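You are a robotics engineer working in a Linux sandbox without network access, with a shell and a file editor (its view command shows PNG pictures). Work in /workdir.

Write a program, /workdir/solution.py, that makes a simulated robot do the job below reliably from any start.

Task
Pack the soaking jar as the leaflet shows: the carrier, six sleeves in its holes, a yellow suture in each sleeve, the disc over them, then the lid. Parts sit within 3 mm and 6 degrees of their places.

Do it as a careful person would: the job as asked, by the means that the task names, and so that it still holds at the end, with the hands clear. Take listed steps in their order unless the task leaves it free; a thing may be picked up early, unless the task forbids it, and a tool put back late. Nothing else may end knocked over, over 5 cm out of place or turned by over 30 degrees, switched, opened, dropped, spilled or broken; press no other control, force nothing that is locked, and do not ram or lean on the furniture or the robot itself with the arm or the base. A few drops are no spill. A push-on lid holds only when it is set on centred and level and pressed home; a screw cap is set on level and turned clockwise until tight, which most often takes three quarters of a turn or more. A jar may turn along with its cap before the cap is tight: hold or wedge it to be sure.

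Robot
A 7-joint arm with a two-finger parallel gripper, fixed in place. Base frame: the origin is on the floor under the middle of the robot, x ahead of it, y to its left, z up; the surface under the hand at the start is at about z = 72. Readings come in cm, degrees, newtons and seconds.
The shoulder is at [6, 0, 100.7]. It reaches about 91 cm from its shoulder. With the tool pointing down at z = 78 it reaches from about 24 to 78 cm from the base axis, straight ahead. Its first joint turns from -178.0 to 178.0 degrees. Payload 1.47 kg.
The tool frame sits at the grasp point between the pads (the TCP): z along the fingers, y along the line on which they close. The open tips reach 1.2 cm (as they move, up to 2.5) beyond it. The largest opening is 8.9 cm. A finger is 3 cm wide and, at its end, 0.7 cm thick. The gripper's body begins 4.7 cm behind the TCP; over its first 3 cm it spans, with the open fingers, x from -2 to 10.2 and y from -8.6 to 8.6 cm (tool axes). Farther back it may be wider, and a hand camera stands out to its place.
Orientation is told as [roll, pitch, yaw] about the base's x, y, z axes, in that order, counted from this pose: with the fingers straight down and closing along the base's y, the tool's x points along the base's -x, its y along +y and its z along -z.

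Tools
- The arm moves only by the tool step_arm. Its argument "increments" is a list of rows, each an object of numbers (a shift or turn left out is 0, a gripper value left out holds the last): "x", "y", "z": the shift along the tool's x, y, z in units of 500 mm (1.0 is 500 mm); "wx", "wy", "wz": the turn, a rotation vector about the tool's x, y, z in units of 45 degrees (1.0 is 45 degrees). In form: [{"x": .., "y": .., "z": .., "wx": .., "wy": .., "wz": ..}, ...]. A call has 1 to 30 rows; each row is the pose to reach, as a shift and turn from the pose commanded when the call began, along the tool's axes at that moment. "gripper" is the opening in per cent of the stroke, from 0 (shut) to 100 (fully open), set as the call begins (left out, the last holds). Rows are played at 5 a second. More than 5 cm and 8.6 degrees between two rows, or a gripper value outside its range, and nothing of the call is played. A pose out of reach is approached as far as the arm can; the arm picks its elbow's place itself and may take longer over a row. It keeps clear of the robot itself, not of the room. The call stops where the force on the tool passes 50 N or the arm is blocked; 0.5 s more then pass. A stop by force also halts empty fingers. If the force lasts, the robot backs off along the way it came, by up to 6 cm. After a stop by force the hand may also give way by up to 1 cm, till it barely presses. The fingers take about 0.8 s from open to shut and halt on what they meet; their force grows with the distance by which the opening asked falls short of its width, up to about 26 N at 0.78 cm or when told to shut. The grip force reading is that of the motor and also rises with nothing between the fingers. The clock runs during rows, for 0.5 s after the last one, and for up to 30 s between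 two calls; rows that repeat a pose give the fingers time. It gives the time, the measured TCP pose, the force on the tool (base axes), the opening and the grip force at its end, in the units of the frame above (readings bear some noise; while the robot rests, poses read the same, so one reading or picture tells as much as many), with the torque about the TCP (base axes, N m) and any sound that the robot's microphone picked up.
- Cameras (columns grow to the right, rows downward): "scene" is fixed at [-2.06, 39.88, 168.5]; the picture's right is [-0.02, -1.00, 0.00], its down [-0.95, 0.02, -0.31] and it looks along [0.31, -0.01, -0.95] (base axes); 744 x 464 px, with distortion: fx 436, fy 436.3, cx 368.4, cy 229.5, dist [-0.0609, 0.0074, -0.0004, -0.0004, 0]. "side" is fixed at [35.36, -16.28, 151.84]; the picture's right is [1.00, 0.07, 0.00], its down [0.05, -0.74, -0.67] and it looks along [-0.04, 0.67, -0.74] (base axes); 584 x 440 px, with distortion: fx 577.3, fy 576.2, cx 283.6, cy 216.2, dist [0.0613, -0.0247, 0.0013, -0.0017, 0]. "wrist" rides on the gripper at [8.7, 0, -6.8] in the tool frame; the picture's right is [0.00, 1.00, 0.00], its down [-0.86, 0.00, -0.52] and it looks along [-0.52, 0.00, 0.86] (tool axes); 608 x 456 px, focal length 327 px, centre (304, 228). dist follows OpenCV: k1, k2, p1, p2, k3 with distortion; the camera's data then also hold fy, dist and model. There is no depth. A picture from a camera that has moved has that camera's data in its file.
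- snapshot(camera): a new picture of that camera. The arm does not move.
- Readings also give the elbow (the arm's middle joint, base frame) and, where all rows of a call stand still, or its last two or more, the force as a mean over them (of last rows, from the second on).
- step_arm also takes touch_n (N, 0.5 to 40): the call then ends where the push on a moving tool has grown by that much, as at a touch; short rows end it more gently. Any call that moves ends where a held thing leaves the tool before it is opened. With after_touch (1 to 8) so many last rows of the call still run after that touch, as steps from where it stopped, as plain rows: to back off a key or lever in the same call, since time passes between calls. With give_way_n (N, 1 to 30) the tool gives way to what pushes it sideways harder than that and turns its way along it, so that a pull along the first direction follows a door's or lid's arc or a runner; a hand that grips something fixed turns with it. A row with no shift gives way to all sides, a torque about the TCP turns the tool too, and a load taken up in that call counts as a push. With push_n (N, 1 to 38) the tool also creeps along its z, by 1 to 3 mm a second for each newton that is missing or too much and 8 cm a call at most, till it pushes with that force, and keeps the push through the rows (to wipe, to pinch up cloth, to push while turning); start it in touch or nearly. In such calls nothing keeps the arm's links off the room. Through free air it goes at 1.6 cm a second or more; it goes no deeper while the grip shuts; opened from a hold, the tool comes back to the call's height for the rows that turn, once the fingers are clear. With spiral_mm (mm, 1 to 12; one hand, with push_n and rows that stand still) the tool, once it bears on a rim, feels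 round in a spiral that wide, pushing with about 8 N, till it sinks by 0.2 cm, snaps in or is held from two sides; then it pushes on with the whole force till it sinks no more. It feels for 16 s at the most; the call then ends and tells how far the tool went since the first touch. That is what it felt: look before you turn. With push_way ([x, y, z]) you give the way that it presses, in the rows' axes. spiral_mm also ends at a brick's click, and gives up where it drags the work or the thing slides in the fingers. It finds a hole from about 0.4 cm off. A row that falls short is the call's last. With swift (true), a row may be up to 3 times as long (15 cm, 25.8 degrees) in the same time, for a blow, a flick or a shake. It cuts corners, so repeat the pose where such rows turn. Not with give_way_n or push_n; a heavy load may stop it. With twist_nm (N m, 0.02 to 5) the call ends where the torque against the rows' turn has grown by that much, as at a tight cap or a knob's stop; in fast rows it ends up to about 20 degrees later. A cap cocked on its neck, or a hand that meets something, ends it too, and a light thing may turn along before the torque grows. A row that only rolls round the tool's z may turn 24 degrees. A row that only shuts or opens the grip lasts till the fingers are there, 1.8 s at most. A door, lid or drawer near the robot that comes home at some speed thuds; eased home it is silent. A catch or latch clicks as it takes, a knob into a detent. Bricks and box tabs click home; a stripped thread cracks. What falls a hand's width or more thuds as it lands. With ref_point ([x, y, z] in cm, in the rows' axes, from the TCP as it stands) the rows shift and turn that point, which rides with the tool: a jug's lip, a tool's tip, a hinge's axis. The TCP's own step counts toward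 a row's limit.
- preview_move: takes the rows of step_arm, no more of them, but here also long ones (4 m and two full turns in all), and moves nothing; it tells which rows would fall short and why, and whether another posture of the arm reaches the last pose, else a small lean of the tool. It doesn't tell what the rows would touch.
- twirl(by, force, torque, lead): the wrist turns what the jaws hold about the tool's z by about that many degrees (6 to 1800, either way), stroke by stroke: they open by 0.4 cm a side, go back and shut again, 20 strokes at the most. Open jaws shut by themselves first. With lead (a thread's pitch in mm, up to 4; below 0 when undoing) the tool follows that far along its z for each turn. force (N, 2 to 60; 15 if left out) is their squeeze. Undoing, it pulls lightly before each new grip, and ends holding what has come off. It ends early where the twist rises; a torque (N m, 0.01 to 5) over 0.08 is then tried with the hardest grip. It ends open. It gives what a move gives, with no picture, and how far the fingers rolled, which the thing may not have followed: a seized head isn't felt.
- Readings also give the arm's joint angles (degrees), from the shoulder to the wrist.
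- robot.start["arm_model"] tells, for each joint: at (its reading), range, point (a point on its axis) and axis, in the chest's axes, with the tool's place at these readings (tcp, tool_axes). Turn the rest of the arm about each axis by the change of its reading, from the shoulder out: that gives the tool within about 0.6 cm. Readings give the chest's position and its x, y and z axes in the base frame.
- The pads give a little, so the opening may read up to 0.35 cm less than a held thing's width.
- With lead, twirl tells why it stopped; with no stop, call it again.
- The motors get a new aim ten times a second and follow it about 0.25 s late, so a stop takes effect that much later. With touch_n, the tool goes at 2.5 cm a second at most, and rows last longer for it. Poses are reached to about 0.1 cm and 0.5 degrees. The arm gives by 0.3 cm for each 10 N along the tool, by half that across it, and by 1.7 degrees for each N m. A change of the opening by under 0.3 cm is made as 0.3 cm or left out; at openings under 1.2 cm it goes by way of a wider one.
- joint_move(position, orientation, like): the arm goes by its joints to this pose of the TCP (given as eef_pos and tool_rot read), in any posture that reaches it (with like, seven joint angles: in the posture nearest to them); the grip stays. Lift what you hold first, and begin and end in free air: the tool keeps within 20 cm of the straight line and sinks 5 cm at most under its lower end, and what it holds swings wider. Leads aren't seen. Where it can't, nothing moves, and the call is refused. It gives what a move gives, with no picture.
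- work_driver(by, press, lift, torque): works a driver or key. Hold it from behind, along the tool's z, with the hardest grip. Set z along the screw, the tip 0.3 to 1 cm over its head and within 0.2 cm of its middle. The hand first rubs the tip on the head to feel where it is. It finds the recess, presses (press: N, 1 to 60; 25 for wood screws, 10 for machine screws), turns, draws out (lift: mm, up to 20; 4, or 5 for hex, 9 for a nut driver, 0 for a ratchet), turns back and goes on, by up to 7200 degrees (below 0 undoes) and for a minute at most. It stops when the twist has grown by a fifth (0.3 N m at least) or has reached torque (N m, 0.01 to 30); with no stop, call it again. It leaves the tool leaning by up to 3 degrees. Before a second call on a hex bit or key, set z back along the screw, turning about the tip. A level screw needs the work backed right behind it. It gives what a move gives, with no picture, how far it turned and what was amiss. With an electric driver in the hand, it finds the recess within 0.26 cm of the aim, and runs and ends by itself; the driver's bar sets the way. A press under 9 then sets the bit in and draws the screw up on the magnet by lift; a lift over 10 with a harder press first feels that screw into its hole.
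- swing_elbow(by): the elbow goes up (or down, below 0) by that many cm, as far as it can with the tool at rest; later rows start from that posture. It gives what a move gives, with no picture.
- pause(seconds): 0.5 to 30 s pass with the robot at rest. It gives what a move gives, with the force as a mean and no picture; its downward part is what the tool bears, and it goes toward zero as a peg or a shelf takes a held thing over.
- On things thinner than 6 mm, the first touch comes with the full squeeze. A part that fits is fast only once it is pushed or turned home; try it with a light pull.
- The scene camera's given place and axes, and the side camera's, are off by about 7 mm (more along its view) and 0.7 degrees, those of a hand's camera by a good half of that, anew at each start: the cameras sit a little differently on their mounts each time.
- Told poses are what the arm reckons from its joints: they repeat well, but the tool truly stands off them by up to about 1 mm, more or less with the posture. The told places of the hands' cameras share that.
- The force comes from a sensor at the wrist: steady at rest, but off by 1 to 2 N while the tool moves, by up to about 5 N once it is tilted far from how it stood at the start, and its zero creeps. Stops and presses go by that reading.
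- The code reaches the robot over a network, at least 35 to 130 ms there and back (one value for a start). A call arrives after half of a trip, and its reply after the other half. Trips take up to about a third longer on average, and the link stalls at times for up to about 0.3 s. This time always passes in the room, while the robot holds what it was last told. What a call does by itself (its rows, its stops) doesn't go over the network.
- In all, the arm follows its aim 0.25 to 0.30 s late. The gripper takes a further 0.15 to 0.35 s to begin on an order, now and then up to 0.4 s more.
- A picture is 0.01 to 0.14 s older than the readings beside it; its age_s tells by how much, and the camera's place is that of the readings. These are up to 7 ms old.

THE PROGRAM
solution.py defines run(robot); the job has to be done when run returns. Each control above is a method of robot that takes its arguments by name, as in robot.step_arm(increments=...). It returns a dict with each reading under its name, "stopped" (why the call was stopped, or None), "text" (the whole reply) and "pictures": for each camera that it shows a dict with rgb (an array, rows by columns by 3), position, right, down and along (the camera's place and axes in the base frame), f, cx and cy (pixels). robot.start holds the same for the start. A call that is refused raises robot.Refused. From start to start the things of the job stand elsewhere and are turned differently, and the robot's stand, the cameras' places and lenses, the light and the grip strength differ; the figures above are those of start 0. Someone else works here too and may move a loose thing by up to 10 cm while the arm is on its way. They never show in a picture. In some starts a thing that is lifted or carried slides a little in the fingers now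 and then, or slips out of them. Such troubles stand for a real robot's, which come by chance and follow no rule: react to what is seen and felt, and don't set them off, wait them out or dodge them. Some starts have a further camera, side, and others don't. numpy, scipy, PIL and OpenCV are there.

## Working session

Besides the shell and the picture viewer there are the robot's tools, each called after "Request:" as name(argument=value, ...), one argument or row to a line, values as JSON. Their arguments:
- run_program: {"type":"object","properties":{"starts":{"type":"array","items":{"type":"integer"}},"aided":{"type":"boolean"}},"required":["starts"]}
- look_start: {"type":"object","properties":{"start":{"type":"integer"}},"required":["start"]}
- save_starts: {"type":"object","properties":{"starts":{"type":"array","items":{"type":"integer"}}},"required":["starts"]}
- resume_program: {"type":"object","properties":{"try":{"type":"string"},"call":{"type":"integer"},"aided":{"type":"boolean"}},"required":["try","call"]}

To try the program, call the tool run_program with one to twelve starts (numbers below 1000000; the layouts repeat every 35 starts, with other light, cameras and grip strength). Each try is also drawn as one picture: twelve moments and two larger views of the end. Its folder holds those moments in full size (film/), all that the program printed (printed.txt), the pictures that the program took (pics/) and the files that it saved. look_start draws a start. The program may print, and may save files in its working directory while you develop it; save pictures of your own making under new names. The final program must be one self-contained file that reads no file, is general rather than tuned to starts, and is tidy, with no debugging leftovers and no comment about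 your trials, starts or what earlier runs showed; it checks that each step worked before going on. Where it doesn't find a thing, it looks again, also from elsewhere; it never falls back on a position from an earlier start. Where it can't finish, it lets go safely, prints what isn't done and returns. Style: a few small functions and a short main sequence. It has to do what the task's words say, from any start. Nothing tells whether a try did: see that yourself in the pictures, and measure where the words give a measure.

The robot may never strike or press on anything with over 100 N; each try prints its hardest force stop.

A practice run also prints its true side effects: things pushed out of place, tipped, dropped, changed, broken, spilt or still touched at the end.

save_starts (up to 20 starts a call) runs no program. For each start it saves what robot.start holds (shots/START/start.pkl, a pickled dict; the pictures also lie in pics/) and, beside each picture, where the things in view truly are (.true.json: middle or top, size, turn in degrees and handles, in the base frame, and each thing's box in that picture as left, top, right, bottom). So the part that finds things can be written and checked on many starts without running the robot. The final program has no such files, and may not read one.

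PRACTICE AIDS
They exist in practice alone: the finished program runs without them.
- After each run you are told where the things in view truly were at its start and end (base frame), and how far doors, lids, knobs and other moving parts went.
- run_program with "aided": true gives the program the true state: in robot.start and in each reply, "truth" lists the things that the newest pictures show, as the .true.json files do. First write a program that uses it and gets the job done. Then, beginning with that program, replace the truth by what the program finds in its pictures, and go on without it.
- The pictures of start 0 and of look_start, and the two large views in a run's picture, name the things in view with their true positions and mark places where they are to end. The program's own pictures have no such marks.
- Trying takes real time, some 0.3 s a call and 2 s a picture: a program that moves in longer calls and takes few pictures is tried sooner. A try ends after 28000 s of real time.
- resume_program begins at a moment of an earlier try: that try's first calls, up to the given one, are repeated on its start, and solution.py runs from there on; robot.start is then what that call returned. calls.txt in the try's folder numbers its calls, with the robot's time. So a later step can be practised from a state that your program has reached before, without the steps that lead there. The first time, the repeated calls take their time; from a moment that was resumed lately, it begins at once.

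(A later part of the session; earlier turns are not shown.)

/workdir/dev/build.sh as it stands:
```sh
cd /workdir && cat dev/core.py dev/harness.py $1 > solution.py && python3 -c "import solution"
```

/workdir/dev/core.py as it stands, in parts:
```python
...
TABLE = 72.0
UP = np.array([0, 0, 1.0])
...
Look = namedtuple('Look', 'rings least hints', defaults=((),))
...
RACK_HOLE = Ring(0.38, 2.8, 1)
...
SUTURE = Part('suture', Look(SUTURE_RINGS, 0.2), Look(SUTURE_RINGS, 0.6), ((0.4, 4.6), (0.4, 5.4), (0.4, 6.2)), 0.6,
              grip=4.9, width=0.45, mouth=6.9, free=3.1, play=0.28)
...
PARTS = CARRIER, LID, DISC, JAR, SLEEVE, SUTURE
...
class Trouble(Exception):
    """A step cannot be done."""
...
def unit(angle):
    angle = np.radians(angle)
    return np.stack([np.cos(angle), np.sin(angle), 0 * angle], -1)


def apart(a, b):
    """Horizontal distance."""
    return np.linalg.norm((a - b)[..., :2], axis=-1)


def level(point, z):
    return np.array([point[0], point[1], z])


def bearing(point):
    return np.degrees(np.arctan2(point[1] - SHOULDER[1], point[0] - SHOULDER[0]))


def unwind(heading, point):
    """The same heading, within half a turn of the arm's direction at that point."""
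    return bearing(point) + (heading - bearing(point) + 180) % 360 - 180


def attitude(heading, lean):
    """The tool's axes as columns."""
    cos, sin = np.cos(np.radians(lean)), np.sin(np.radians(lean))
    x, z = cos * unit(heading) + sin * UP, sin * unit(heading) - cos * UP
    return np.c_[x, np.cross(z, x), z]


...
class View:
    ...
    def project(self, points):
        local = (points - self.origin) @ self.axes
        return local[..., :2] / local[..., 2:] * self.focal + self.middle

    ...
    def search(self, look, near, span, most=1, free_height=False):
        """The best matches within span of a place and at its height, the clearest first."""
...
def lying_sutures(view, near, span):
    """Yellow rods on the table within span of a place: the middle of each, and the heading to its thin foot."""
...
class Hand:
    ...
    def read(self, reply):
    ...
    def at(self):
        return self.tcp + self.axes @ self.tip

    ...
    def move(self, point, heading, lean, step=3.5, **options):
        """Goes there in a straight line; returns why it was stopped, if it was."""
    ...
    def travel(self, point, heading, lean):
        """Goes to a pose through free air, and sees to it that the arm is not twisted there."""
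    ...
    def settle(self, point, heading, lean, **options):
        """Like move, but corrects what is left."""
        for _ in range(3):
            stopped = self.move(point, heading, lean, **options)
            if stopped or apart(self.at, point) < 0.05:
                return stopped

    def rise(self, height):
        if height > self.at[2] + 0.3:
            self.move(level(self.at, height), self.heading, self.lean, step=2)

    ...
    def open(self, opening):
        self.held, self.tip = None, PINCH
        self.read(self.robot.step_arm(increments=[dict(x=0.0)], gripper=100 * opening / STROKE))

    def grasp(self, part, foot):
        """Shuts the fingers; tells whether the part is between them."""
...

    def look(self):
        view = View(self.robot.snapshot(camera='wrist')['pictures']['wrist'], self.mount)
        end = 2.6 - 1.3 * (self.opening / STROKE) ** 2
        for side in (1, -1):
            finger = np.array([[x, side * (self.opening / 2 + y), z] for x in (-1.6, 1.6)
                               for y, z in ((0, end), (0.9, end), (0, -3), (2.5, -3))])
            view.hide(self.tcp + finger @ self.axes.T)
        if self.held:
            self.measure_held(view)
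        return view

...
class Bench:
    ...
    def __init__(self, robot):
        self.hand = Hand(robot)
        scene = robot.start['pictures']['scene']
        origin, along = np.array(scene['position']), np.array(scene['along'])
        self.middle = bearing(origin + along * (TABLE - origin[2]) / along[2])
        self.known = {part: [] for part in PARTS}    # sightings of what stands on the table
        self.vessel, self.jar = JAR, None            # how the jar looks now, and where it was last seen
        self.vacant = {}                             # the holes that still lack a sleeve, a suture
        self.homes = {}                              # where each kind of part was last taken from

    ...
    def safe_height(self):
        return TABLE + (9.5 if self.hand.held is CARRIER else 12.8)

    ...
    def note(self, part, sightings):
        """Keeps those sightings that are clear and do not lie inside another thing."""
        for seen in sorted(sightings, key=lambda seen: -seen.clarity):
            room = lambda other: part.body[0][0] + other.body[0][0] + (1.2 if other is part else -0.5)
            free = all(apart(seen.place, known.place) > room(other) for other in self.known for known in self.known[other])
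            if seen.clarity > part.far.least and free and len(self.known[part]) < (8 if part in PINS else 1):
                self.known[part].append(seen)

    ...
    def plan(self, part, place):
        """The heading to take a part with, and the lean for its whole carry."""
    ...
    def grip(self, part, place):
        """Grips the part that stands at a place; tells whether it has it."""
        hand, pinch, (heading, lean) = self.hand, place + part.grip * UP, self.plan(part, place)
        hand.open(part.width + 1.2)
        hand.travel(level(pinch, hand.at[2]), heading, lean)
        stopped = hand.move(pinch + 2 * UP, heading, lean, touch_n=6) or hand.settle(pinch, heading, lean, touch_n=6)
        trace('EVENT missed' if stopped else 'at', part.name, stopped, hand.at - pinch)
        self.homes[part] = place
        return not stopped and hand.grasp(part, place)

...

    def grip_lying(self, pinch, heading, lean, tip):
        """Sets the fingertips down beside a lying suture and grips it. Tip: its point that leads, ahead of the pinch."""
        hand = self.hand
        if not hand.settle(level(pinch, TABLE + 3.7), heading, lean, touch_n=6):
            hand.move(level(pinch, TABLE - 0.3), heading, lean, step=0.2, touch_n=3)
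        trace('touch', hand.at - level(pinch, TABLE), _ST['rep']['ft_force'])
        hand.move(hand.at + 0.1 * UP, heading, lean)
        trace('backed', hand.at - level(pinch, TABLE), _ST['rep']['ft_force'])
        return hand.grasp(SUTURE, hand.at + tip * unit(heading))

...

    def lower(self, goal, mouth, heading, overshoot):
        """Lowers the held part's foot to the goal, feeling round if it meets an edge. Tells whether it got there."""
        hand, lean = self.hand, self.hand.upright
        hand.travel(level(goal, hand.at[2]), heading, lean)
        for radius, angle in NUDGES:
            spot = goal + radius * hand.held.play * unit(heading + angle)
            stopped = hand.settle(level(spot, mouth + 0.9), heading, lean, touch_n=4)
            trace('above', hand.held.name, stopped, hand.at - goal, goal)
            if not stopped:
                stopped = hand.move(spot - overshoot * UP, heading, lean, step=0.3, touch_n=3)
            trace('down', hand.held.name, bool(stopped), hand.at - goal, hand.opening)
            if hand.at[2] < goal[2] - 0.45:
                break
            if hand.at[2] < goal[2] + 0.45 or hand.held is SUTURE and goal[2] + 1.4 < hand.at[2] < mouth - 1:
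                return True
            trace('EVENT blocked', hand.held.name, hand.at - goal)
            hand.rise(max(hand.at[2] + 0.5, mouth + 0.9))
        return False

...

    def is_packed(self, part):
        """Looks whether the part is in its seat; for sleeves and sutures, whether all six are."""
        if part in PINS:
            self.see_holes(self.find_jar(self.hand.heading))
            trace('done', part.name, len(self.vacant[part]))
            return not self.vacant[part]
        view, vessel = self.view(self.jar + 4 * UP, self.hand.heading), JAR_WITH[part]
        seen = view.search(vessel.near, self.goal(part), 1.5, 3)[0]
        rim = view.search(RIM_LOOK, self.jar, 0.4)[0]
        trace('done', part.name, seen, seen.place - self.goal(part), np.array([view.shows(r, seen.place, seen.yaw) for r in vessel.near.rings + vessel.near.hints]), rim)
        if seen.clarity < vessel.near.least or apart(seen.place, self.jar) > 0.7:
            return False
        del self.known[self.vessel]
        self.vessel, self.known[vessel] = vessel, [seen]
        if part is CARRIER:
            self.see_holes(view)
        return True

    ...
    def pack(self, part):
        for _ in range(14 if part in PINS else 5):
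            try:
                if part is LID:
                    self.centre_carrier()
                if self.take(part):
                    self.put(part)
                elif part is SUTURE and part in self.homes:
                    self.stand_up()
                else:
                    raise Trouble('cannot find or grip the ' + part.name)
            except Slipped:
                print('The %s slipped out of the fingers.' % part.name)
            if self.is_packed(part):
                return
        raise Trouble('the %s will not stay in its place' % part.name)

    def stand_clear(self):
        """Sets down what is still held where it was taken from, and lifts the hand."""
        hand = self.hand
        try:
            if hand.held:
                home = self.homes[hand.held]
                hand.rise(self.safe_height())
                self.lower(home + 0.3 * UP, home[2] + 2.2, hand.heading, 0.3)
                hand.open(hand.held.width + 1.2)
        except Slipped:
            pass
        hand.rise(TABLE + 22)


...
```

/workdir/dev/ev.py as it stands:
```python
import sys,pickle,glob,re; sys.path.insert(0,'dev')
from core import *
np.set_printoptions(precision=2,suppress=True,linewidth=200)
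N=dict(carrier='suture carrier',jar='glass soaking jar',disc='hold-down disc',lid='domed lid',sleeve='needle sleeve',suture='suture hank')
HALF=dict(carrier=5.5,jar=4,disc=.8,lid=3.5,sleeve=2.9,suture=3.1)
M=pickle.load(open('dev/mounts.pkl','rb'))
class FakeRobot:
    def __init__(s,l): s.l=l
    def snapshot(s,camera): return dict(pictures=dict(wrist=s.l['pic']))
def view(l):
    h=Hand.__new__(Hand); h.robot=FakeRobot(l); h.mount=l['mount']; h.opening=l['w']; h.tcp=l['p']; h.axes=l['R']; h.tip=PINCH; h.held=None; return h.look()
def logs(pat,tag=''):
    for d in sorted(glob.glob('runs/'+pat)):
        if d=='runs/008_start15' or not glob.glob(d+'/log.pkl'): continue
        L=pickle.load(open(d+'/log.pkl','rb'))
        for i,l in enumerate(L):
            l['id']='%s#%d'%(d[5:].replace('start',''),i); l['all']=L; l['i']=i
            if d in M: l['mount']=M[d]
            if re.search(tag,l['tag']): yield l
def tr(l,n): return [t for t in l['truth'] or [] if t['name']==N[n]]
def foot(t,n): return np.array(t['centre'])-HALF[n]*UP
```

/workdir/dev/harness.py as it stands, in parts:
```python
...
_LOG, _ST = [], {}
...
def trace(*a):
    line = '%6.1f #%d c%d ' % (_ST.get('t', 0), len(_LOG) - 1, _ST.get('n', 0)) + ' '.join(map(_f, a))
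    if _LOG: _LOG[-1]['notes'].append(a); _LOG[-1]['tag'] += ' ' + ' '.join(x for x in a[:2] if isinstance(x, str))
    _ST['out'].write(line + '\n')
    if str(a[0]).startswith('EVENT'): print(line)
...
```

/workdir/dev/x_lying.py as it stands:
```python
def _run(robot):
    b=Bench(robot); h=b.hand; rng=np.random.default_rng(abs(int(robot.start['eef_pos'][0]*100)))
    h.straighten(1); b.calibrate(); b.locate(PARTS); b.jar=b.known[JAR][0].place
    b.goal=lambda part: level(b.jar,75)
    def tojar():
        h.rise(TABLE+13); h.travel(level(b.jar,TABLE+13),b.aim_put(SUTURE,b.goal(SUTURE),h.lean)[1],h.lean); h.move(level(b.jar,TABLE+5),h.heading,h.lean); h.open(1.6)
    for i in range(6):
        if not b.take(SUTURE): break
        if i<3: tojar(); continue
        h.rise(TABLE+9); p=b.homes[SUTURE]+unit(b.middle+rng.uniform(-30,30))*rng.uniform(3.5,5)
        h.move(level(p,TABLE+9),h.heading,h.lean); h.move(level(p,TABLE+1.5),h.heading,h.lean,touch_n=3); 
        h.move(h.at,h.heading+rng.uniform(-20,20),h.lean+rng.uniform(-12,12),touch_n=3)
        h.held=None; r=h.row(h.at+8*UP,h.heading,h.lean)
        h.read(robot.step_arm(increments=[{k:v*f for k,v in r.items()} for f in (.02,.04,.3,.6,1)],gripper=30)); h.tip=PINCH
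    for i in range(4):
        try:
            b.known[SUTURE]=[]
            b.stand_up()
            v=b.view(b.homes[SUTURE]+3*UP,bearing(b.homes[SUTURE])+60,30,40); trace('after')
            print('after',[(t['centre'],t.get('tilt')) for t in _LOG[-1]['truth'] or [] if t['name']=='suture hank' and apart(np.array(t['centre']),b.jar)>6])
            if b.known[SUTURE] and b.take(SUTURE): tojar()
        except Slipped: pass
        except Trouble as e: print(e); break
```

```bash
cd /workdir; for s in 26 28; do grep -v "survey\|plan\|straighten" runs/018_start$s/out.txt | cut -c1-200 | awk '/hole/{p=1} p||/calibrate|mount/' | head -60; echo; done
```

```text
  19.1 #4 c11 calibrate <0.86 [28.98 41.39 73.49] 32.9>
  22.6 #5 c13 calibrate <0.98 [29.92 41.34 73.58] 31.9>
  25.9 #6 c15 calibrate <0.98 [29.67 41.82 73.63] 31.9>
  30.8 #7 c17 calibrate <0.90 [30.12 41.21 73.56] 31.9>
  34.1 #8 c19 calibrate <0.93 [29.48 41.12 73.73] 31.9>
  37.4 #9 c21 calibrate <0.92 [29.54 40.68 73.57] 31.8>
  37.4 #9 c21 mount [-0.25 -0.28  1.63 -0.4   0.1  -0.22] 0.10
 239.1 #20 c111 hole <0.98 [41.8  33.16 72.  ] 0.2>
 243.7 #21 c114 rod (array([45.88, 31.77, 72.  ]), np.float64(125.14363017707345)) 5.73 0.60 -0.09
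 246.3 #22 c116 rod (array([45.86, 31.75, 72.  ]), np.float64(125.46128437988128)) 5.78 0.51 -0.19
 246.3 #22 c116 lying [45.86 31.75 72.  ] 88.27 4
 256.7 #22 c120 touch [0.06 0.02 2.8 ] [-0.3, -0.1, 1.0]
 258.1 #22 c121 backed [0.04 0.03 2.9 ] [0.1, 0.1, 0.1]
 259.4 #22 c122 gripped suture 0.00
 264.8 #23 c126 rod (array([45.87, 31.74, 72.  ]), np.float64(125.20913117856193)) 5.81 0.53 -0.18
 264.8 #23 c126 lying [45.87 31.74 72.  ] 89.84 4
 274.8 #23 c130 touch [0.03 0.03 2.69] [-0.2, 0.2, 0.8]
 276.1 #23 c131 backed [0.02 0.03 2.8 ] [-0.1, 0.4, 0.1]
 277.4 #23 c132 gripped suture 0.00
 282.9 #24 c136 rod (array([45.84, 31.75, 72.  ]), np.float64(125.25098004813395)) 5.86 0.53 -0.23
 282.9 #24 c136 lying [45.84 31.75 72.  ] 84.91 4
 295.2 #24 c142 touch [-0.03  0.02  2.88] [-0.3, 0.2, 0.6]
 296.5 #24 c143 backed [-0.04  0.    2.95] [-0.3, 0.3, 0.1]
 298.0 #24 c144 gripped suture 0.00
 301.7 #25 c147 rod (array([45.86, 31.79, 72.  ]), np.float64(125.41286846818684)) 5.69 0.56 -0.16
 304.0 #26 c149 rod (array([45.84, 31.79, 72.  ]), np.float64(125.40675256523082)) 5.89 0.54 -0.19
 304.0 #26 c149 lying [45.84 31.79 72.  ] 88.17 4
 316.5 #26 c155 touch [0.02 0.02 2.81] [0.0, 0.4, 0.6]
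 317.8 #26 c156 backed [0.   0.02 2.9 ] [-0.2, 0.3, 0.1]
 319.1 #26 c157 gripped suture 0.00
 324.6 #27 c161 rod (array([45.87, 31.74, 72.  ]), np.float64(125.41628567825467)) 5.78 0.51 -0.18
 324.6 #27 c161 lying [45.87 31.74 72.  ] 90.04 4
 334.8 #27 c165 touch [0.06 0.03 2.69] [0.0, 0.4, 0.5]
 336.0 #27 c166 backed [ 0.05 -0.01  2.8 ] [-0.4, 0.4, 0.2]
 337.3 #27 c167 gripped suture 0.00
 343.0 #28 c171 rod (array([45.89, 31.7 , 72.  ]), np.float64(125.3629364851838)) 5.86 0.53 -0.21
 343.0 #28 c171 lying [45.89 31.7  72.  ] 85.10 4
 354.1 #28 c176 touch [0.09 0.02 2.88] [-0.5, 0.4, 0.6]
 355.4 #28 c177 backed [-0.01  0.02  2.99] [-0.2, 0.5, 0.1]
 356.7 #28 c178 gripped suture 0.00
 374.1 #33 c189 rod (array([44.37, 48.47, 72.  ]), np.float64(39.989904592067916)) 5.75 0.55 0.17
 374.1 #33 c189 rod (array([45.95, 31.54, 72.  ]), np.float64(125.20120823189438)) 5.43 0.59 -0.16
 378.8 #34 c191 rod (array([45.87, 31.74, 72.  ]), np.float64(125.31480009929503)) 5.81 0.50 -0.23
 378.8 #34 c191 lying [45.87 31.74 72.  ] 88.14 4
 391.3 #34 c197 touch [-0.02  0.02  2.82] [-0.4, 0.3, 0.6]
 392.6 #34 c198 backed [-0.03  0.04  2.89] [-0.3, 0.4, 0.0]
 394.1 #34 c199 gripped suture 0.00
 399.8 #35 c203 rod (array([45.86, 31.74, 72.  ]), np.float64(125.23135523142149)) 5.81 0.50 -0.16
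 399.8 #35 c203 lying [45.86 31.74 72.  ] 89.86 4
 409.9 #35 c207 touch [ 0.02 -0.01  2.68] [-0.3, 0.5, 0.6]
 411.3 #35 c208 backed [ 0.02 -0.    2.8 ] [-0.3, 0.5, 0.1]
 412.6 #35 c209 gripped suture 0.00
 418.2 #36 c213 rod (array([45.86, 31.76, 72.  ]), np.float64(125.28208106367208)) 5.78 0.51 -0.23
 418.2 #36 c213 lying [45.86 31.76 72.  ] 84.95 4
 428.2 #36 c217 touch [0.06 0.   2.87] [-0.5, 0.7, 0.3]
 429.5 #36 c218 backed [0.09 0.02 2.95] [-0.3, 0.5, 0.0]
 430.8 #36 c219 gripped suture 0.00
 438.1 #37 c222 rod (array([45.92, 31.62, 72.  ]), np.float64(125.20697033645612)) 5.46 0.50 -0.21
 443.4 #38 c224 rod (array([45.9 , 31.72, 72.  ]), np.float64(125.35211062736471)) 5.68 0.52 -0.21
 443.4 #38 c224 lying [45.9  31.72 72.  ] 88.22 4

  18.1 #4 c11 calibrate <0.85 [31.66 36.52 71.94] 53.7>
  21.4 #5 c13 calibrate <0.98 [32.06 36.61 72.07] 54.7>
  24.6 #6 c15 calibrate <0.98 [32.3  36.44 72.  ] 54.6>
  29.4 #7 c17 calibrate <0.92 [32.25 35.7  71.98] 54.4>
  36.0 #8 c21 calibrate <0.98 [31.86 35.68 72.05] 54.6>
  39.1 #9 c23 calibrate <0.90 [31.56 35.8  71.99] 54.5>
  39.1 #9 c23 mount [-0.49  0.27  0.04  0.16  0.09  0.31] 0.14
 259.3 #21 c118 hole <0.98 [39.95 24.41 72.  ] -1.2>
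 263.8 #22 c121 rod (array([42.89, 27.15, 72.  ]), np.float64(136.55574889617046)) 5.60 0.60 -0.04
 263.8 #22 c121 rod (array([42.85, 30.18, 72.  ]), np.float64(-50.086184952214374)) 5.71 0.58 0.31
 263.8 #22 c121 rod (array([47.36, 26.76, 72.  ]), np.float64(-53.587565927969145)) 5.76 0.53 0.35
 266.4 #23 c123 rod (array([43.03, 27.  , 72.  ]), np.float64(137.11302639121396)) 5.86 0.53 -0.18
 266.4 #23 c123 rod (array([42.99, 29.98, 72.  ]), np.float64(-50.57841428539851)) 5.85 0.50 0.22
 266.4 #23 c123 rod (array([47.33, 26.77, 72.  ]), np.float64(-54.39917848220988)) 5.41 0.50 0.17
 266.4 #23 c123 lying [43.03 27.   72.  ] 102.49 4
 279.2 #23 c129 touch [-0.03 -0.03  2.87] [0.1, -0.2, 0.5]
 280.4 #23 c130 backed [-0.01 -0.02  2.98] [0.3, 0.0, -0.1]
 281.6 #23 c131 gripped suture 0.00
 287.3 #24 c135 rod (array([43.01, 27.03, 72.  ]), np.float64(137.02892323349954)) 5.86 0.52 -0.20
 287.3 #24 c135 rod (array([42.99, 29.99, 72.  ]), np.float64(-50.597440974728485)) 5.93 0.50 0.25
 287.3 #24 c135 rod (array([47.32, 26.8 , 72.  ]), np.float64(-54.40623573457137)) 5.39 0.51 0.20
 287.3 #24 c135 lying [43.01 27.03 72.  ] 104.28 4
 297.1 #24 c139 touch [-0.02  0.05  2.86] [0.2, -0.1, 0.6]
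 298.4 #24 c140 backed [-0.02  0.04  2.99] [0.1, 0.0, 0.0]
 299.6 #24 c141 gripped suture 0.00
 305.3 #25 c145 rod (array([43.03, 26.99, 72.  ]), np.float64(137.11598138050115)) 5.86 0.53 -0.20
 305.3 #25 c145 rod (array([43.01, 29.94, 72.  ]), np.float64(-50.575168616323005)) 5.85 0.48 0.22
 305.3 #25 c145 rod (array([47.33, 26.76, 72.  ]), np.float64(-54.270966562752456)) 5.39 0.49 0.18
 305.3 #25 c145 lying [43.03 26.99 72.  ] 99.05 4
 316.1 #25 c149 touch [ 0.06 -0.05  1.97] [0.4, 0.0, 0.2]
 317.3 #25 c150 backed [ 0.07 -0.08  2.09] [0.2, -0.1, 0.1]
 318.5 #25 c151 gripped suture 0.00
 324.1 #26 c155 rod (array([43.05, 27.02, 72.  ]), np.float64(137.30617833373242)) 5.86 0.49 -0.10
 324.1 #26 c155 rod (array([43., 30., 72.]), np.float64(-50.463452139227876)) 5.85 0.50 0.21
 324.1 #26 c155 rod (array([47.32, 26.81, 72.  ]), np.float64(-54.299414597130664)) 5.31 0.49 0.22
 324.1 #26 c155 lying [43.05 27.02 72.  ] 102.67 4
 336.4 #26 c161 touch [-0.01  0.12  2.9 ] [0.2, -0.1, 0.6]
 337.6 #26 c162 backed [-0.01  0.07  3.  ] [0.2, 0.0, 0.0]
 338.8 #26 c163 gripped suture 0.00
 344.5 #27 c167 rod (array([43.01, 27.07, 72.  ]), np.float64(137.29402882090162)) 5.73 0.51 -0.10
 344.5 #27 c167 rod (array([43.02, 29.99, 72.  ]), np.float64(-50.440581393055375)) 5.79 0.50 0.19
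 344.5 #27 c167 lying [43.01 27.07 72.  ] 104.50 4
 354.2 #27 c171 touch [ 0.06 -0.05  2.86] [0.3, -0.3, 0.9]
 355.4 #27 c172 backed [ 0.05 -0.05  2.98] [0.1, -0.2, 0.1]
 356.7 #27 c173 gripped suture 0.00
 362.3 #28 c177 rod (array([43., 27., 72.]), np.float64(137.1520290800052)) 5.82 0.52 -0.12
 362.3 #28 c177 rod (array([42.99, 29.93, 72.  ]), np.float64(-50.48924822245868)) 5.85 0.50 0.21
 362.3 #28 c177 lying [43. 27. 72.] 99.06 4
 375.5 #28 c183 touch [-0.01  0.07  1.95] [0.1, -0.2, 0.4]
 376.7 #28 c184 backed [-0.04 -0.02  2.04] [0.1, -0.2, -0.1]
 378.2 #28 c185 gripped suture 0.00
 384.2 #29 c189 rod (array([43.21, 26.85, 72.  ]), np.float64(136.69014243401105)) 5.30 0.54 -0.16
 384.2 #29 c189 rod (array([43.06, 29.92, 72.  ]), np.float64(-50.564318142114544)) 5.72 0.51 0.20
 384.2 #29 c189 rod (array([47.46, 26.62, 72.  ]), np.float64(-54.055465736539844)) 5.84 0.50 0.21
 384.2 #29 c189 lying [43.21 26.85 72.  ] 102.35 4
 395.4 #29 c194 touch [ 0.05 -0.01  2.87] [0.2, -0.2, 0.4]
 396.6 #29 c195 backed [0.02 0.01 2.97] [0.1, 0.0, -0.1]
 397.8 #29 c196 gripped suture 0.00
 403.5 #30 c200 rod (array([43.21, 26.82, 72.  ]), np.float64(136.67400240427642)) 5.43 0.50 -0.16
 403.5 #30 c200 rod (array([43.04, 29.9 , 72.  ]), np.float64(-50.626237202856146)) 5.72 0.51 0.17
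```

```bash
cd /workdir; cat > dev/t22.py <<'EOF'
import sys; sys.path.insert(0,'dev')
from ev import *
ims=[]
for pat,i,c in (('018_start26',22,[44,31]),('018_start28',23,[44,25])):
    l=[l for l in logs(pat) if l['i']==i][0]; v=view(l)
    s=np.arange(-10,10,.04)
    P=np.array(c+[74.8])+s[:,None,None]*unit(180)+s[None,:,None]*unit(-90); uv=v.project(P).astype(np.float32)
    im=cv2.remap(l['pic']['rgb'],uv[...,0],uv[...,1],cv2.INTER_CUBIC)
    for k in range(0,500,25): im[k,:6]=255; im[:6,k]=255
    ims.append(im)
cv2.imwrite('dev/m.png',np.hstack(ims)[...,::-1])
EOF
python3 dev/t22.py; ls runs/018_start26/film runs/018_start26/pics | head -30
```

```text
runs/018_start26/film:
00_0s.png
01_26s.png
02_55s.png
03_101s.png
04_130s.png
05_163s.png
06_196s.png
07_250s.png
08_313s.png
09_391s.png
10_487s.png
11_580s.png

runs/018_start26/pics:
000_scene.json
000_scene.png
000_side.json
000_side.png
000_wrist.json
000_wrist.png
004_wrist.json
004_wrist.png
006_wrist.json
006_wrist.png
009_wrist.json
009_wrist.png
011_wrist.json
011_wrist.png
014_wrist.json
```

View /workdir/dev/m.png

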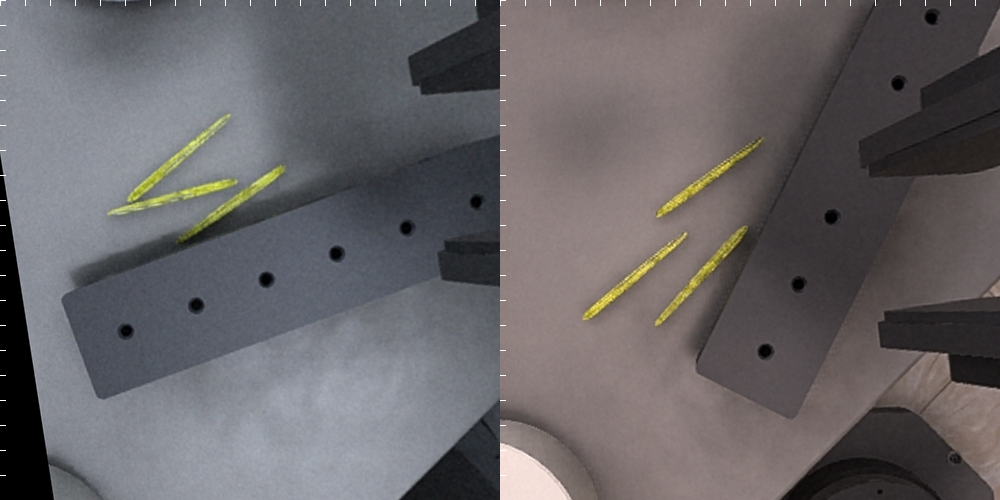

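```bash
cd /workdir; python3 - <<'EOF'
s=open('dev/core.py').read()
def rep(a,b):
    global s
    assert s.count(a)==1,(s.count(a),a); s=s.replace(a,b)
i=s.index("    def grip_lying("); j=s.index("    def lower(")
s=s[:i]+s[j:]
rep("    def is_packed(self, part):",'''    # ------------------------------------------------------------ a suture that has fallen on the table

    def fallen(self):
        """Close sightings of lying sutures, up to three of each: its middle and the heading to its foot."""
        for view in (view for sweep in SWEEPS for view in self.sweep(*sweep)):
            for place, _ in lying_sutures(view, view.origin, 32):
                for _ in range(3 * (apart(place, self.jar) > 7)):
                    rods = lying_sutures(self.view(place, bearing(place) + 60), place, 8)
                    if not rods:
                        break
                    yield min(rods, key=lambda rod: apart(rod[0], place))

    def take_fallen(self):
        """Grips a lying suture from above; one that lies too near the rack is first drawn away by its ends."""
        hand, top = self.hand, self.safe_height()
        rack = np.vstack([level(home, TABLE + RACK_HOLE.height) + 2.4 * unit(np.arange(0, 360, 10)) for home in self.homes[SUTURE]])
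        for middle, heading in self.fallen():
            obstacles = np.vstack([self.obstacles(middle), rack])
            aim = lambda pinch, lean, opening, *headings: self.aim(
                pinch, lean, opening, obstacles, top, np.clip(unwind(np.array(headings), pinch) - bearing(pinch), -168, 168))
            plans = [(middle + along * unit(heading) + aside * unit(heading + 90), lean)
                     for along in (-1, -3.8, 1.8) for aside in (0, 0.4, -0.4) for lean in (0, 8, 16)]
            pinch, lean = max(plans, key=lambda plan: aim(*plan, 1.6, heading)[0] - plan[1] / 40)
            trace('lying', middle, heading - bearing(middle), (pinch - middle) @ attitude(heading, 0), lean, aim(pinch, lean, 1.6, heading))
            hand.open(1.6)
            hand.travel(level(pinch, hand.at[2]), aim(pinch, lean, 1.6, heading)[1], lean)
            if hand.grasp_flat(SUTURE, pinch, middle):
                return True
            hand.rise(top)
            hand.open(7.4)
            hand.travel(level(middle, top), aim(middle, 0, 7.4, heading + 90, heading - 90)[1], 0)
            if hand.grasp_flat(SUTURE._replace(width=6.1), middle, middle):
                hand.move(hand.at + 3 * unit(hand.heading) + 0.1 * UP, hand.heading, 0, touch_n=6)
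                hand.open(7.4)
        return False

    def stand_up(self):
        """Stands a fallen suture in its rack: lays it on top, grips it anew from aslant, and tilts the hand over."""
        hand, home, slant = self.hand, level(self.homes[SUTURE][-1], TABLE), 47
        hole = self.view(home + RACK_HOLE.height * UP, bearing(home) + 60).search(Look((RACK_HOLE,), 0), home, 4, 3)[0]
        trace('hole', hole)
        if hole.clarity < 0.6 or not self.take_fallen():
            raise Trouble('cannot find or grip the suture')
        top, seat, obstacles = hole.place + RACK_HOLE.height * UP, hole.place + UP, self.obstacles(home)
        heading = self.aim(top, slant, 1.6, obstacles, self.safe_height())[1]
        hand.rise(self.safe_height())
        hand.travel(level(top, hand.at[2]), heading, hand.lean)
        hand.touch_down(top)
        hand.open(1.3)
        hand.move(top - 2.2 * unit(heading) + 0.7 * UP, heading, slant, touch_n=6)
        if hand.grasp_flat(SUTURE, top - 2.2 * unit(heading), top + 3.1 * unit(heading)):
            hand.upright = slant - 90
            hand.rise(self.safe_height())
            self.lower(seat, top[2], self.aim(seat + 5.3 * UP, hand.upright, 1.6, obstacles, self.safe_height() + 5.3)[1], 0)
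            hand.open(1.6)
            self.note(SUTURE, [hole._replace(place=hole.place + SUTURE.rest * UP)])
        hand.rise(TABLE + 20)

    # ------------------------------------------------------------ the steps

    def is_packed(self, part):''')
rep('''    def look(self):
''','''    def touch_down(self, spot):
        """Comes down on the table or the rack at a spot, and lifts off a little."""
        if not self.settle(level(spot, TABLE + 3.5), self.heading, self.lean, touch_n=6):
            self.move(level(spot, TABLE - 1), self.heading, self.lean, step=0.2, touch_n=2.5)
        trace('touch', self.at - level(spot, TABLE), _ST['rep']['ft_force'], self.heading - bearing(self.at), self.lean)
        self.move(self.at + (0.03 + self.opening ** 2 / 200) * UP, self.heading, self.lean)

    def grasp_flat(self, part, pinch, tip):
        """Sets the fingertips down on both sides of a lying part and grasps it."""
        self.touch_down(pinch)
        return self.grasp(part, level(tip, self.at[2]))

    def look(self):
''')
rep("self.homes = {}                              # where each kind of part was last taken from","self.homes = {part: [] for part in PARTS}    # where parts were taken from")
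rep("        self.homes[part] = place\n","        self.homes.setdefault(part, []).append(place)\n")
rep("home = self.homes[hand.held]\n","home = self.homes[hand.held][-1]\n")
rep("part is SUTURE and part in self.homes:","part is SUTURE and self.homes[part]:")
open('dev/core.py','w').write(s)
x=open('dev/x_lying.py').read().replace("b.homes[SUTURE]","b.homes[SUTURE][-1]")
open('dev/x_lying.py','w').write(x)
EOF
sh dev/build.sh dev/x_lying.py
```

```text
(no output)
```

Request:
run_program(
  starts=[26,28],
  aided=true,
)

```text
start 26: the program ran to its end; ended at 642 s after 307 calls; force stops 0; side effects: none; picture: runs/019_start26/film.png
truly, at the start (base frame, cm): suture carrier middle [29.6, 41.2, 77.5], turned 32.0 degrees; needle sleeve middle [9.7, 56.9, 75.5], turned -42.0 degrees; needle sleeve middle [12.0, 54.9, 75.5], turned -42.0 degrees; needle sleeve middle [14.2, 52.9, 75.5], turned -42.0 degrees; needle sleeve middle [16.4, 50.9, 75.5], turned -42.0 degrees; needle sleeve middle [18.7, 48.9, 75.5], turned -42.0 degrees; needle sleeve middle [20.9, 46.9, 75.5], turned -42.0 degrees; suture hank middle [40.8, 35.9, 75.7], turned -70.0 degrees; suture hank middle [41.8, 33.1, 75.7], turned -70.0 degrees; suture hank middle [42.8, 30.3, 75.7], turned -70.0 degrees; suture hank middle [43.8, 27.5, 75.7], turned -70.0 degrees; suture hank middle [44.9, 24.6, 75.7], turned -70.0 degrees; suture hank middle [45.9, 21.8, 75.7], turned -70.0 degrees; hold-down disc middle [22.4, 61.1, 72.8], turned 37.0 degrees; glass soaking jar middle [43.3, 50.6, 76.0], turned 27.0 degrees; domed lid middle [60.2, 36.6, 75.5], turned 16.0 degrees
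truly, at the end (base frame, cm): suture carrier middle [29.6, 41.2, 77.5], turned 32.0 degrees; needle sleeve middle [9.7, 56.9, 75.5], turned -42.0 degrees; needle sleeve middle [12.0, 54.9, 75.5], turned -42.0 degrees; needle sleeve middle [14.2, 52.9, 75.5], turned -42.0 degrees; needle sleeve middle [16.4, 50.9, 75.5], turned -42.0 degrees; needle sleeve middle [18.7, 48.9, 75.5], turned -42.0 degrees; needle sleeve middle [20.9, 46.9, 75.5], turned -42.0 degrees; suture hank middle [43.2, 52.1, 72.8], turned 12.0 degrees; suture hank middle [43.2, 52.0, 73.2], turned -40.0 degrees; suture hank middle [40.6, 51.6, 72.8], turned 8.0 degrees; suture hank middle [45.2, 34.4, 72.2], turned 18.0 degrees; suture hank middle [44.2, 48.8, 72.8], turned -81.0 degrees; suture hank middle [43.7, 48.0, 72.8], turned 93.0 degrees; hold-down disc middle [22.4, 61.1, 72.8], turned 37.0 degrees; glass soaking jar middle [43.3, 50.6, 76.0], turned 27.0 degrees; domed lid middle [60.2, 36.6, 75.5], turned 16.0 degrees
 286.1 #22 c130 EVENT slip suture [42.93 30.38 75.08]
 287.1 #22 c131 EVENT stop stopped in row 3: the held thing left the tool; the commanded pose is  [45.04, 32.25, 82.28] [-0.5, 0.2, 0.1]
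after [([41.8, 33.3, 75.7], 3), ([44.7, 34.0, 72.2], 89), ([43.7, 30.0, 75.0], 89)]
 461.7 #32 c217 EVENT travel True 80.30 [0.   0.02 0.05]
after [([44.7, 34.0, 72.2], 89), ([42.0, 33.2, 75.7], 3)]
 498.9 #34 c236 EVENT travel True 81.40 [ 0.01  0.03 -0.07]
cannot find or grip the suture
real 478 s, 53 pictures

start 28: the program ran to its end; ended at 656 s after 290 calls; force stops 1, the hardest at 50 N; side effects: none; picture: runs/019_start28/film.png
truly, at the start (base frame, cm): suture carrier middle [32.0, 36.1, 77.5], turned -66.0 degrees; needle sleeve middle [11.7, 54.5, 75.5], turned -49.0 degrees; needle sleeve middle [13.6, 52.3, 75.5], turned -49.0 degrees; needle sleeve middle [15.6, 50.0, 75.5], turned -49.0 degrees; needle sleeve middle [17.6, 47.8, 75.5], turned -49.0 degrees; needle sleeve middle [19.6, 45.5, 75.5], turned -49.0 degrees; needle sleeve middle [21.6, 43.3, 75.5], turned -49.0 degrees; suture hank middle [40.2, 24.4, 75.7], turned -27.0 degrees; suture hank middle [42.9, 23.0, 75.7], turned -27.0 degrees; suture hank middle [45.6, 21.7, 75.7], turned -27.0 degrees; suture hank middle [48.3, 20.3, 75.7], turned -27.0 degrees; suture hank middle [51.0, 19.0, 75.7], turned -27.0 degrees; suture hank middle [53.6, 17.6, 75.7], turned -27.0 degrees; hold-down disc middle [37.4, 58.2, 72.8], turned 163.0 degrees; glass soaking jar middle [48.5, 48.0, 76.0], turned 172.0 degrees; domed lid middle [61.5, 31.2, 75.5], turned -155.0 degrees
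truly, at the end (base frame, cm): suture carrier middle [31.8, 36.1, 77.5], turned -66.0 degrees; needle sleeve middle [11.7, 54.5, 75.5], turned -49.0 degrees; needle sleeve middle [13.6, 52.3, 75.5], turned -49.0 degrees; needle sleeve middle [15.6, 50.0, 75.5], turned -49.0 degrees; needle sleeve middle [17.6, 47.8, 75.5], turned -49.0 degrees; needle sleeve middle [19.6, 45.5, 75.5], turned -49.0 degrees; needle sleeve middle [21.6, 43.3, 75.5], turned -49.0 degrees; suture hank middle [39.5, 34.6, 72.4], turned 116.0 degrees; suture hank middle [40.4, 36.7, 72.2], turned 20.0 degrees; suture hank middle [47.6, 46.8, 72.8], turned -49.0 degrees; suture hank middle [49.1, 46.2, 73.0], turned -101.0 degrees; suture hank middle [45.6, 50.4, 72.8], turned -43.0 degrees; suture hank middle [46.5, 50.1, 72.8], turned -34.0 degrees; hold-down disc middle [37.4, 58.2, 72.8], turned 163.0 degrees; glass soaking jar middle [48.5, 48.0, 76.0], turned 172.0 degrees; domed lid middle [61.5, 31.2, 75.5], turned -155.0 degrees
 127.0 #14 c49 EVENT travel True -85.20 [ 0.02 -0.05  0.  ]
 204.9 #18 c89 EVENT not there suture <0.16 [69.15 10.42 72.6 ] -0.5>
 343.4 #24 c149 EVENT stop stopped in row 1: the force on the tool passed its limit at 50 N (the  [39.3, 29.82, 74.5] [0.1, -0.1, -0.1]
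 420.9 #26 c179 EVENT stop stopped in row 1: the held thing left the tool; the commanded pose is  [43.08, 33.53, 74.43] [-0.1, -0.2, 2.4]
 502.4 #28 c209 EVENT stop stopped in row 3: the held thing left the tool; the commanded pose is  [51.6, 25.46, 78.75] [-0.1, -0.1, -0.2]
 502.4 #28 c209 EVENT slip suture [51.59 25.5  76.3 ]
after [([39.5, 34.6, 72.4], 85), ([40.4, 36.7, 72.2], 89), ([40.0, 24.3, 75.7], 2)]
cannot find or grip the suture
real 448 s, 48 pictures
```

```bash
cd /workdir; for s in 26 28; do grep -v "survey\|plan\|straighten\| rod " runs/019_start$s/out.txt | cut -c1-170 | awk '/hole/{p=1} p' | head -70; echo; done
```

```text
 241.1 #20 c112 hole <0.98 [42.84 30.36 72.  ] 1.4>
 248.1 #22 c117 lying [53.08 31.54 72.  ] -124.12 [ 1.8 -0.4  0. ] 0 (np.float64(0.4184197003805753), np.float64(-90.30462649179793))
 268.1 #22 c123 touch [0.03 0.02 0.09] [-0.1, 0.2, 0.6] -122.47 0.20
 270.9 #22 c125 gripped suture 0.29
 284.8 #22 c129 touch [0.01 0.01 2.88] [-3.5, -1.7, 17.8] -0.29 0.50
 286.1 #22 c130 EVENT slip suture [42.93 30.38 75.08]
 287.1 #22 c131 EVENT stop stopped in row 3: the held thing left the tool; the commanded pose is  [45.04, 32.25, 82.28] [-0.5, 0.2, 0.1]
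 290.0 #23 c133 hole <0.99 [41.76 33.26 72.  ] -1.3>
 299.6 #26 c140 lying [47.11 31.8  72.  ] 93.46 [-3.8  0.4  0. ] 0 (np.float64(0.3109702819561987), np.float64(131.1789614040054))
 314.2 #26 c145 touch [0.05 0.05 0.08] [-0.4, 0.4, 0.9] 97.36 0.40
 316.8 #26 c147 gripped suture 0.43
 329.5 #26 c151 touch [ 0.02 -0.01  2.85] [0.0, 0.4, 0.5] 0.30 0.10
 340.2 #26 c158 touch [0.02 0.06 3.07] [-0.5, 0.5, 0.4] 0.24 47.00
 342.8 #26 c160 gripped suture 0.43
 356.1 #26 c165 above suture None [0.08 0.01 2.76] [41.76 33.26 73.  ]
 359.1 #26 c166 down suture False [-0.04  0.   -0.01] 0.43
 367.6 #27 c170 after
 369.7 #28 c172 take suture <0.85 [41.78 33.36 72.6 ] -0.2> [0.02 0.1  0.  ]
 379.5 #28 c177 at suture None [ 0.01 -0.03  0.06]
 380.8 #28 c178 gripped suture 0.43
 392.6 #29 c185 hole <0.98 [41.86 33.31 72.  ] -1.6>
 402.5 #32 c192 lying [43.85 30.12 72.  ] 4.73 [1.8 0.4 0. ] 0 (np.float64(-0.5013862310375653), np.float64(43.24046282951278))
 412.9 #32 c196 touch [ 0.01 -0.03  2.85] [-0.6, 0.5, 0.5] 5.21 0.00
 415.7 #32 c198 gripped suture 0.32
 425.9 #32 c202 touch [-0.03  0.05  2.82] [-0.3, 0.4, 0.6] -0.16 0.10
 434.8 #32 c207 touch [ 0.06 -0.02  3.13] [-0.5, 0.7, 0.5] 0.28 46.70
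 437.5 #32 c209 gripped suture 0.43
 450.4 #32 c213 above suture None [-0.01 -0.03  2.72] [41.86 33.31 73.  ]
 453.4 #32 c214 down suture False [0.09 0.01 0.02] 0.43
 461.7 #32 c217 EVENT travel True 80.30 [0.   0.02 0.05]
 467.9 #33 c221 after
 470.2 #34 c223 take suture <0.91 [42.02 33.27 72.6 ] -0.2> [ 0.16 -0.04  0.  ]
 484.9 #34 c229 at suture None [-0.   -0.08 -0.  ]
 486.2 #34 c230 gripped suture 0.43
 498.9 #34 c236 EVENT travel True 81.40 [ 0.01  0.03 -0.07]
 505.3 #35 c240 hole <0.98 [41.89 33.31 72.  ] -1.1>
 512.7 #37 c245 lying [44.66 34.16 72.  ] -120.50 [-3.8 -0.4  0. ] 0 (np.float64(-1.2360113035009335), np.float64(-79.03022208815403))
 526.7 #37 c249 touch [0.01 0.01 2.81] [-0.6, 0.3, 0.7] -123.73 0.40
 529.3 #37 c251 gripped suture 0.00
 546.0 #37 c257 touch [ 0.01 -0.04  2.05] [-0.5, 0.7, 0.8] -30.63 0.00
 549.1 #37 c259 gripped suture 0.00
 557.6 #38 c263 lying [44.95 34.38 72.  ] -112.56 [-3.8 -0.4  0. ] 0 (np.float64(-1.2708012565399769), np.float64(-71.12881148903458))
 572.0 #38 c267 touch [-0.05  0.    2.86] [-0.6, 0.3, 0.6] -115.85 0.20
 574.6 #38 c269 gripped suture 0.00
 590.6 #38 c275 touch [-0.06  0.08  2.08] [-0.6, 0.6, 0.6] -22.74 0.10
 593.8 #38 c277 gripped suture 0.00

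 271.6 #21 c118 hole <0.98 [40.06 24.5  72.  ] -0.3>
 278.5 #23 c123 lying [42.94 27.88 72.  ] 108.11 [1.8 0.4 0. ] 0 (np.float64(-0.2704418083037572), np.float64(145.1522646888801))
 291.4 #23 c127 touch [ 0.02 -0.01  0.41] [0.5, -0.1, 0.0] 105.91 0.20
 293.8 #23 c129 gripped suture 0.00
 315.1 #23 c137 touch [-0.02 -0.02 -0.71] [0.0, 0.0, 0.4] 17.97 0.10
 319.4 #23 c139 gripped suture 3.84
 326.7 #24 c143 lying [42.02 28.79 72.  ] 113.16 [ 1.8 -0.4  0. ] 0 (np.float64(-0.22548958408533176), np.float64(151.79354962979755))
 340.5 #24 c147 touch [0.04 0.03 0.07] [0.1, -0.1, 0.6] 111.06 0.00
 343.4 #24 c149 EVENT stop stopped in row 1: the force on the tool passed its limit at 50 N (the  [39.3, 29.82, 74.5] [0.1, -0.1, -0.1]
 343.4 #24 c149 gripped suture 0.00
 362.8 #24 c155 touch [ 0.11 -0.04 -0.7 ] [-0.3, -0.6, 0.9] 23.49 -0.20
 366.5 #24 c157 gripped suture 0.00
 375.1 #26 c163 lying [41.99 33.93 72.  ] -150.95 [ 1.8 -0.4  0. ] 0 (np.float64(0.40033768372291223), np.float64(-107.64125187506839))
 395.5 #26 c169 touch [0.02 0.02 0.05] [0.0, 0.0, 0.0] -149.35 -0.00
 397.9 #26 c171 gripped suture 0.00
 417.2 #26 c177 touch [ 0.09  0.05 -0.7 ] [-0.1, 0.0, 0.2] -61.28 -0.30
 420.9 #26 c179 EVENT stop stopped in row 1: the held thing left the tool; the commanded pose is  [43.08, 33.53, 74.43] [-0.1, -0.2, 2.4]
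 420.9 #26 c179 gripped suture 0.00
 429.6 #27 c183 lying [36.97 34.65 72.  ] -132.29 [ 1.8 -0.4  0. ] 0 (np.float64(-0.35041547855691796), np.float64(-84.0771030740103))
 446.8 #27 c187 touch [ 0.1  -0.02  0.06] [-0.3, -0.1, 0.5] -130.09 0.00
 449.3 #27 c189 gripped suture 0.00
 468.4 #27 c195 touch [ 0.09 -0.02 -0.7 ] [0.1, 0.0, 0.2] -42.21 -0.10
 471.2 #27 c197 gripped suture 0.32
 480.1 #28 c201 lying [51.16 25.4  72.  ] -106.70 [-1.  -0.4  0. ] 0 (np.float64(0.42825615089946456), np.float64(-77.34170979434349))
 498.8 #28 c206 touch [-0.01  0.05  0.07] [0.0, -0.2, 0.0] -107.52 0.00
 501.4 #28 c208 gripped suture 0.40
 502.4 #28 c209 EVENT stop stopped in row 3: the held thing left the tool; the commanded pose is  [51.6, 25.46, 78.75] [-0.1, -0.1, -0.2]
 502.4 #28 c209 EVENT slip suture [51.59 25.5  76.3 ]
 510.4 #29 c212 hole <0.99 [40.07 24.49 72.  ] -0.6>
 517.0 #31 c217 lying [51.93 25.33 72.  ] -108.91 [-1.  -0.4  0. ] 0 (np.float64(0.4268044160068346), np.float64(-80.03586055101479))
 533.8 #31 c221 touch [-0.04 -0.    0.07] [-0.1, -0.1, 0.2] -109.78 -0.30
 536.4 #31 c223 gripped suture 0.40
 552.2 #31 c229 touch [0.04 0.02 2.85] [0.1, 0.0, -0.1] -0.10 0.20
 561.1 #31 c235 touch [-0.03  0.    3.12] [0.5, 1.6, 1.2] -0.33 46.60
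 563.5 #31 c237 gripped suture 0.44
 576.4 #31 c242 above suture None [0.01 0.07 2.71] [40.07 24.49 73.  ]
 579.4 #31 c243 down suture False [-0.06 -0.09 -0.01] 0.44
 586.7 #32 c247 after
 590.4 #33 c249 take suture <0.96 [40.06 24.33 72.6 ] -1.0> [-0.01 -0.16  0.  ]
 601.0 #33 c255 at suture None [ 0.05 -0.02  0.02]
 602.4 #33 c256 gripped suture 0.44
 616.2 #34 c263 hole <0.99 [39.97 24.39 72.  ] -2.9>
```

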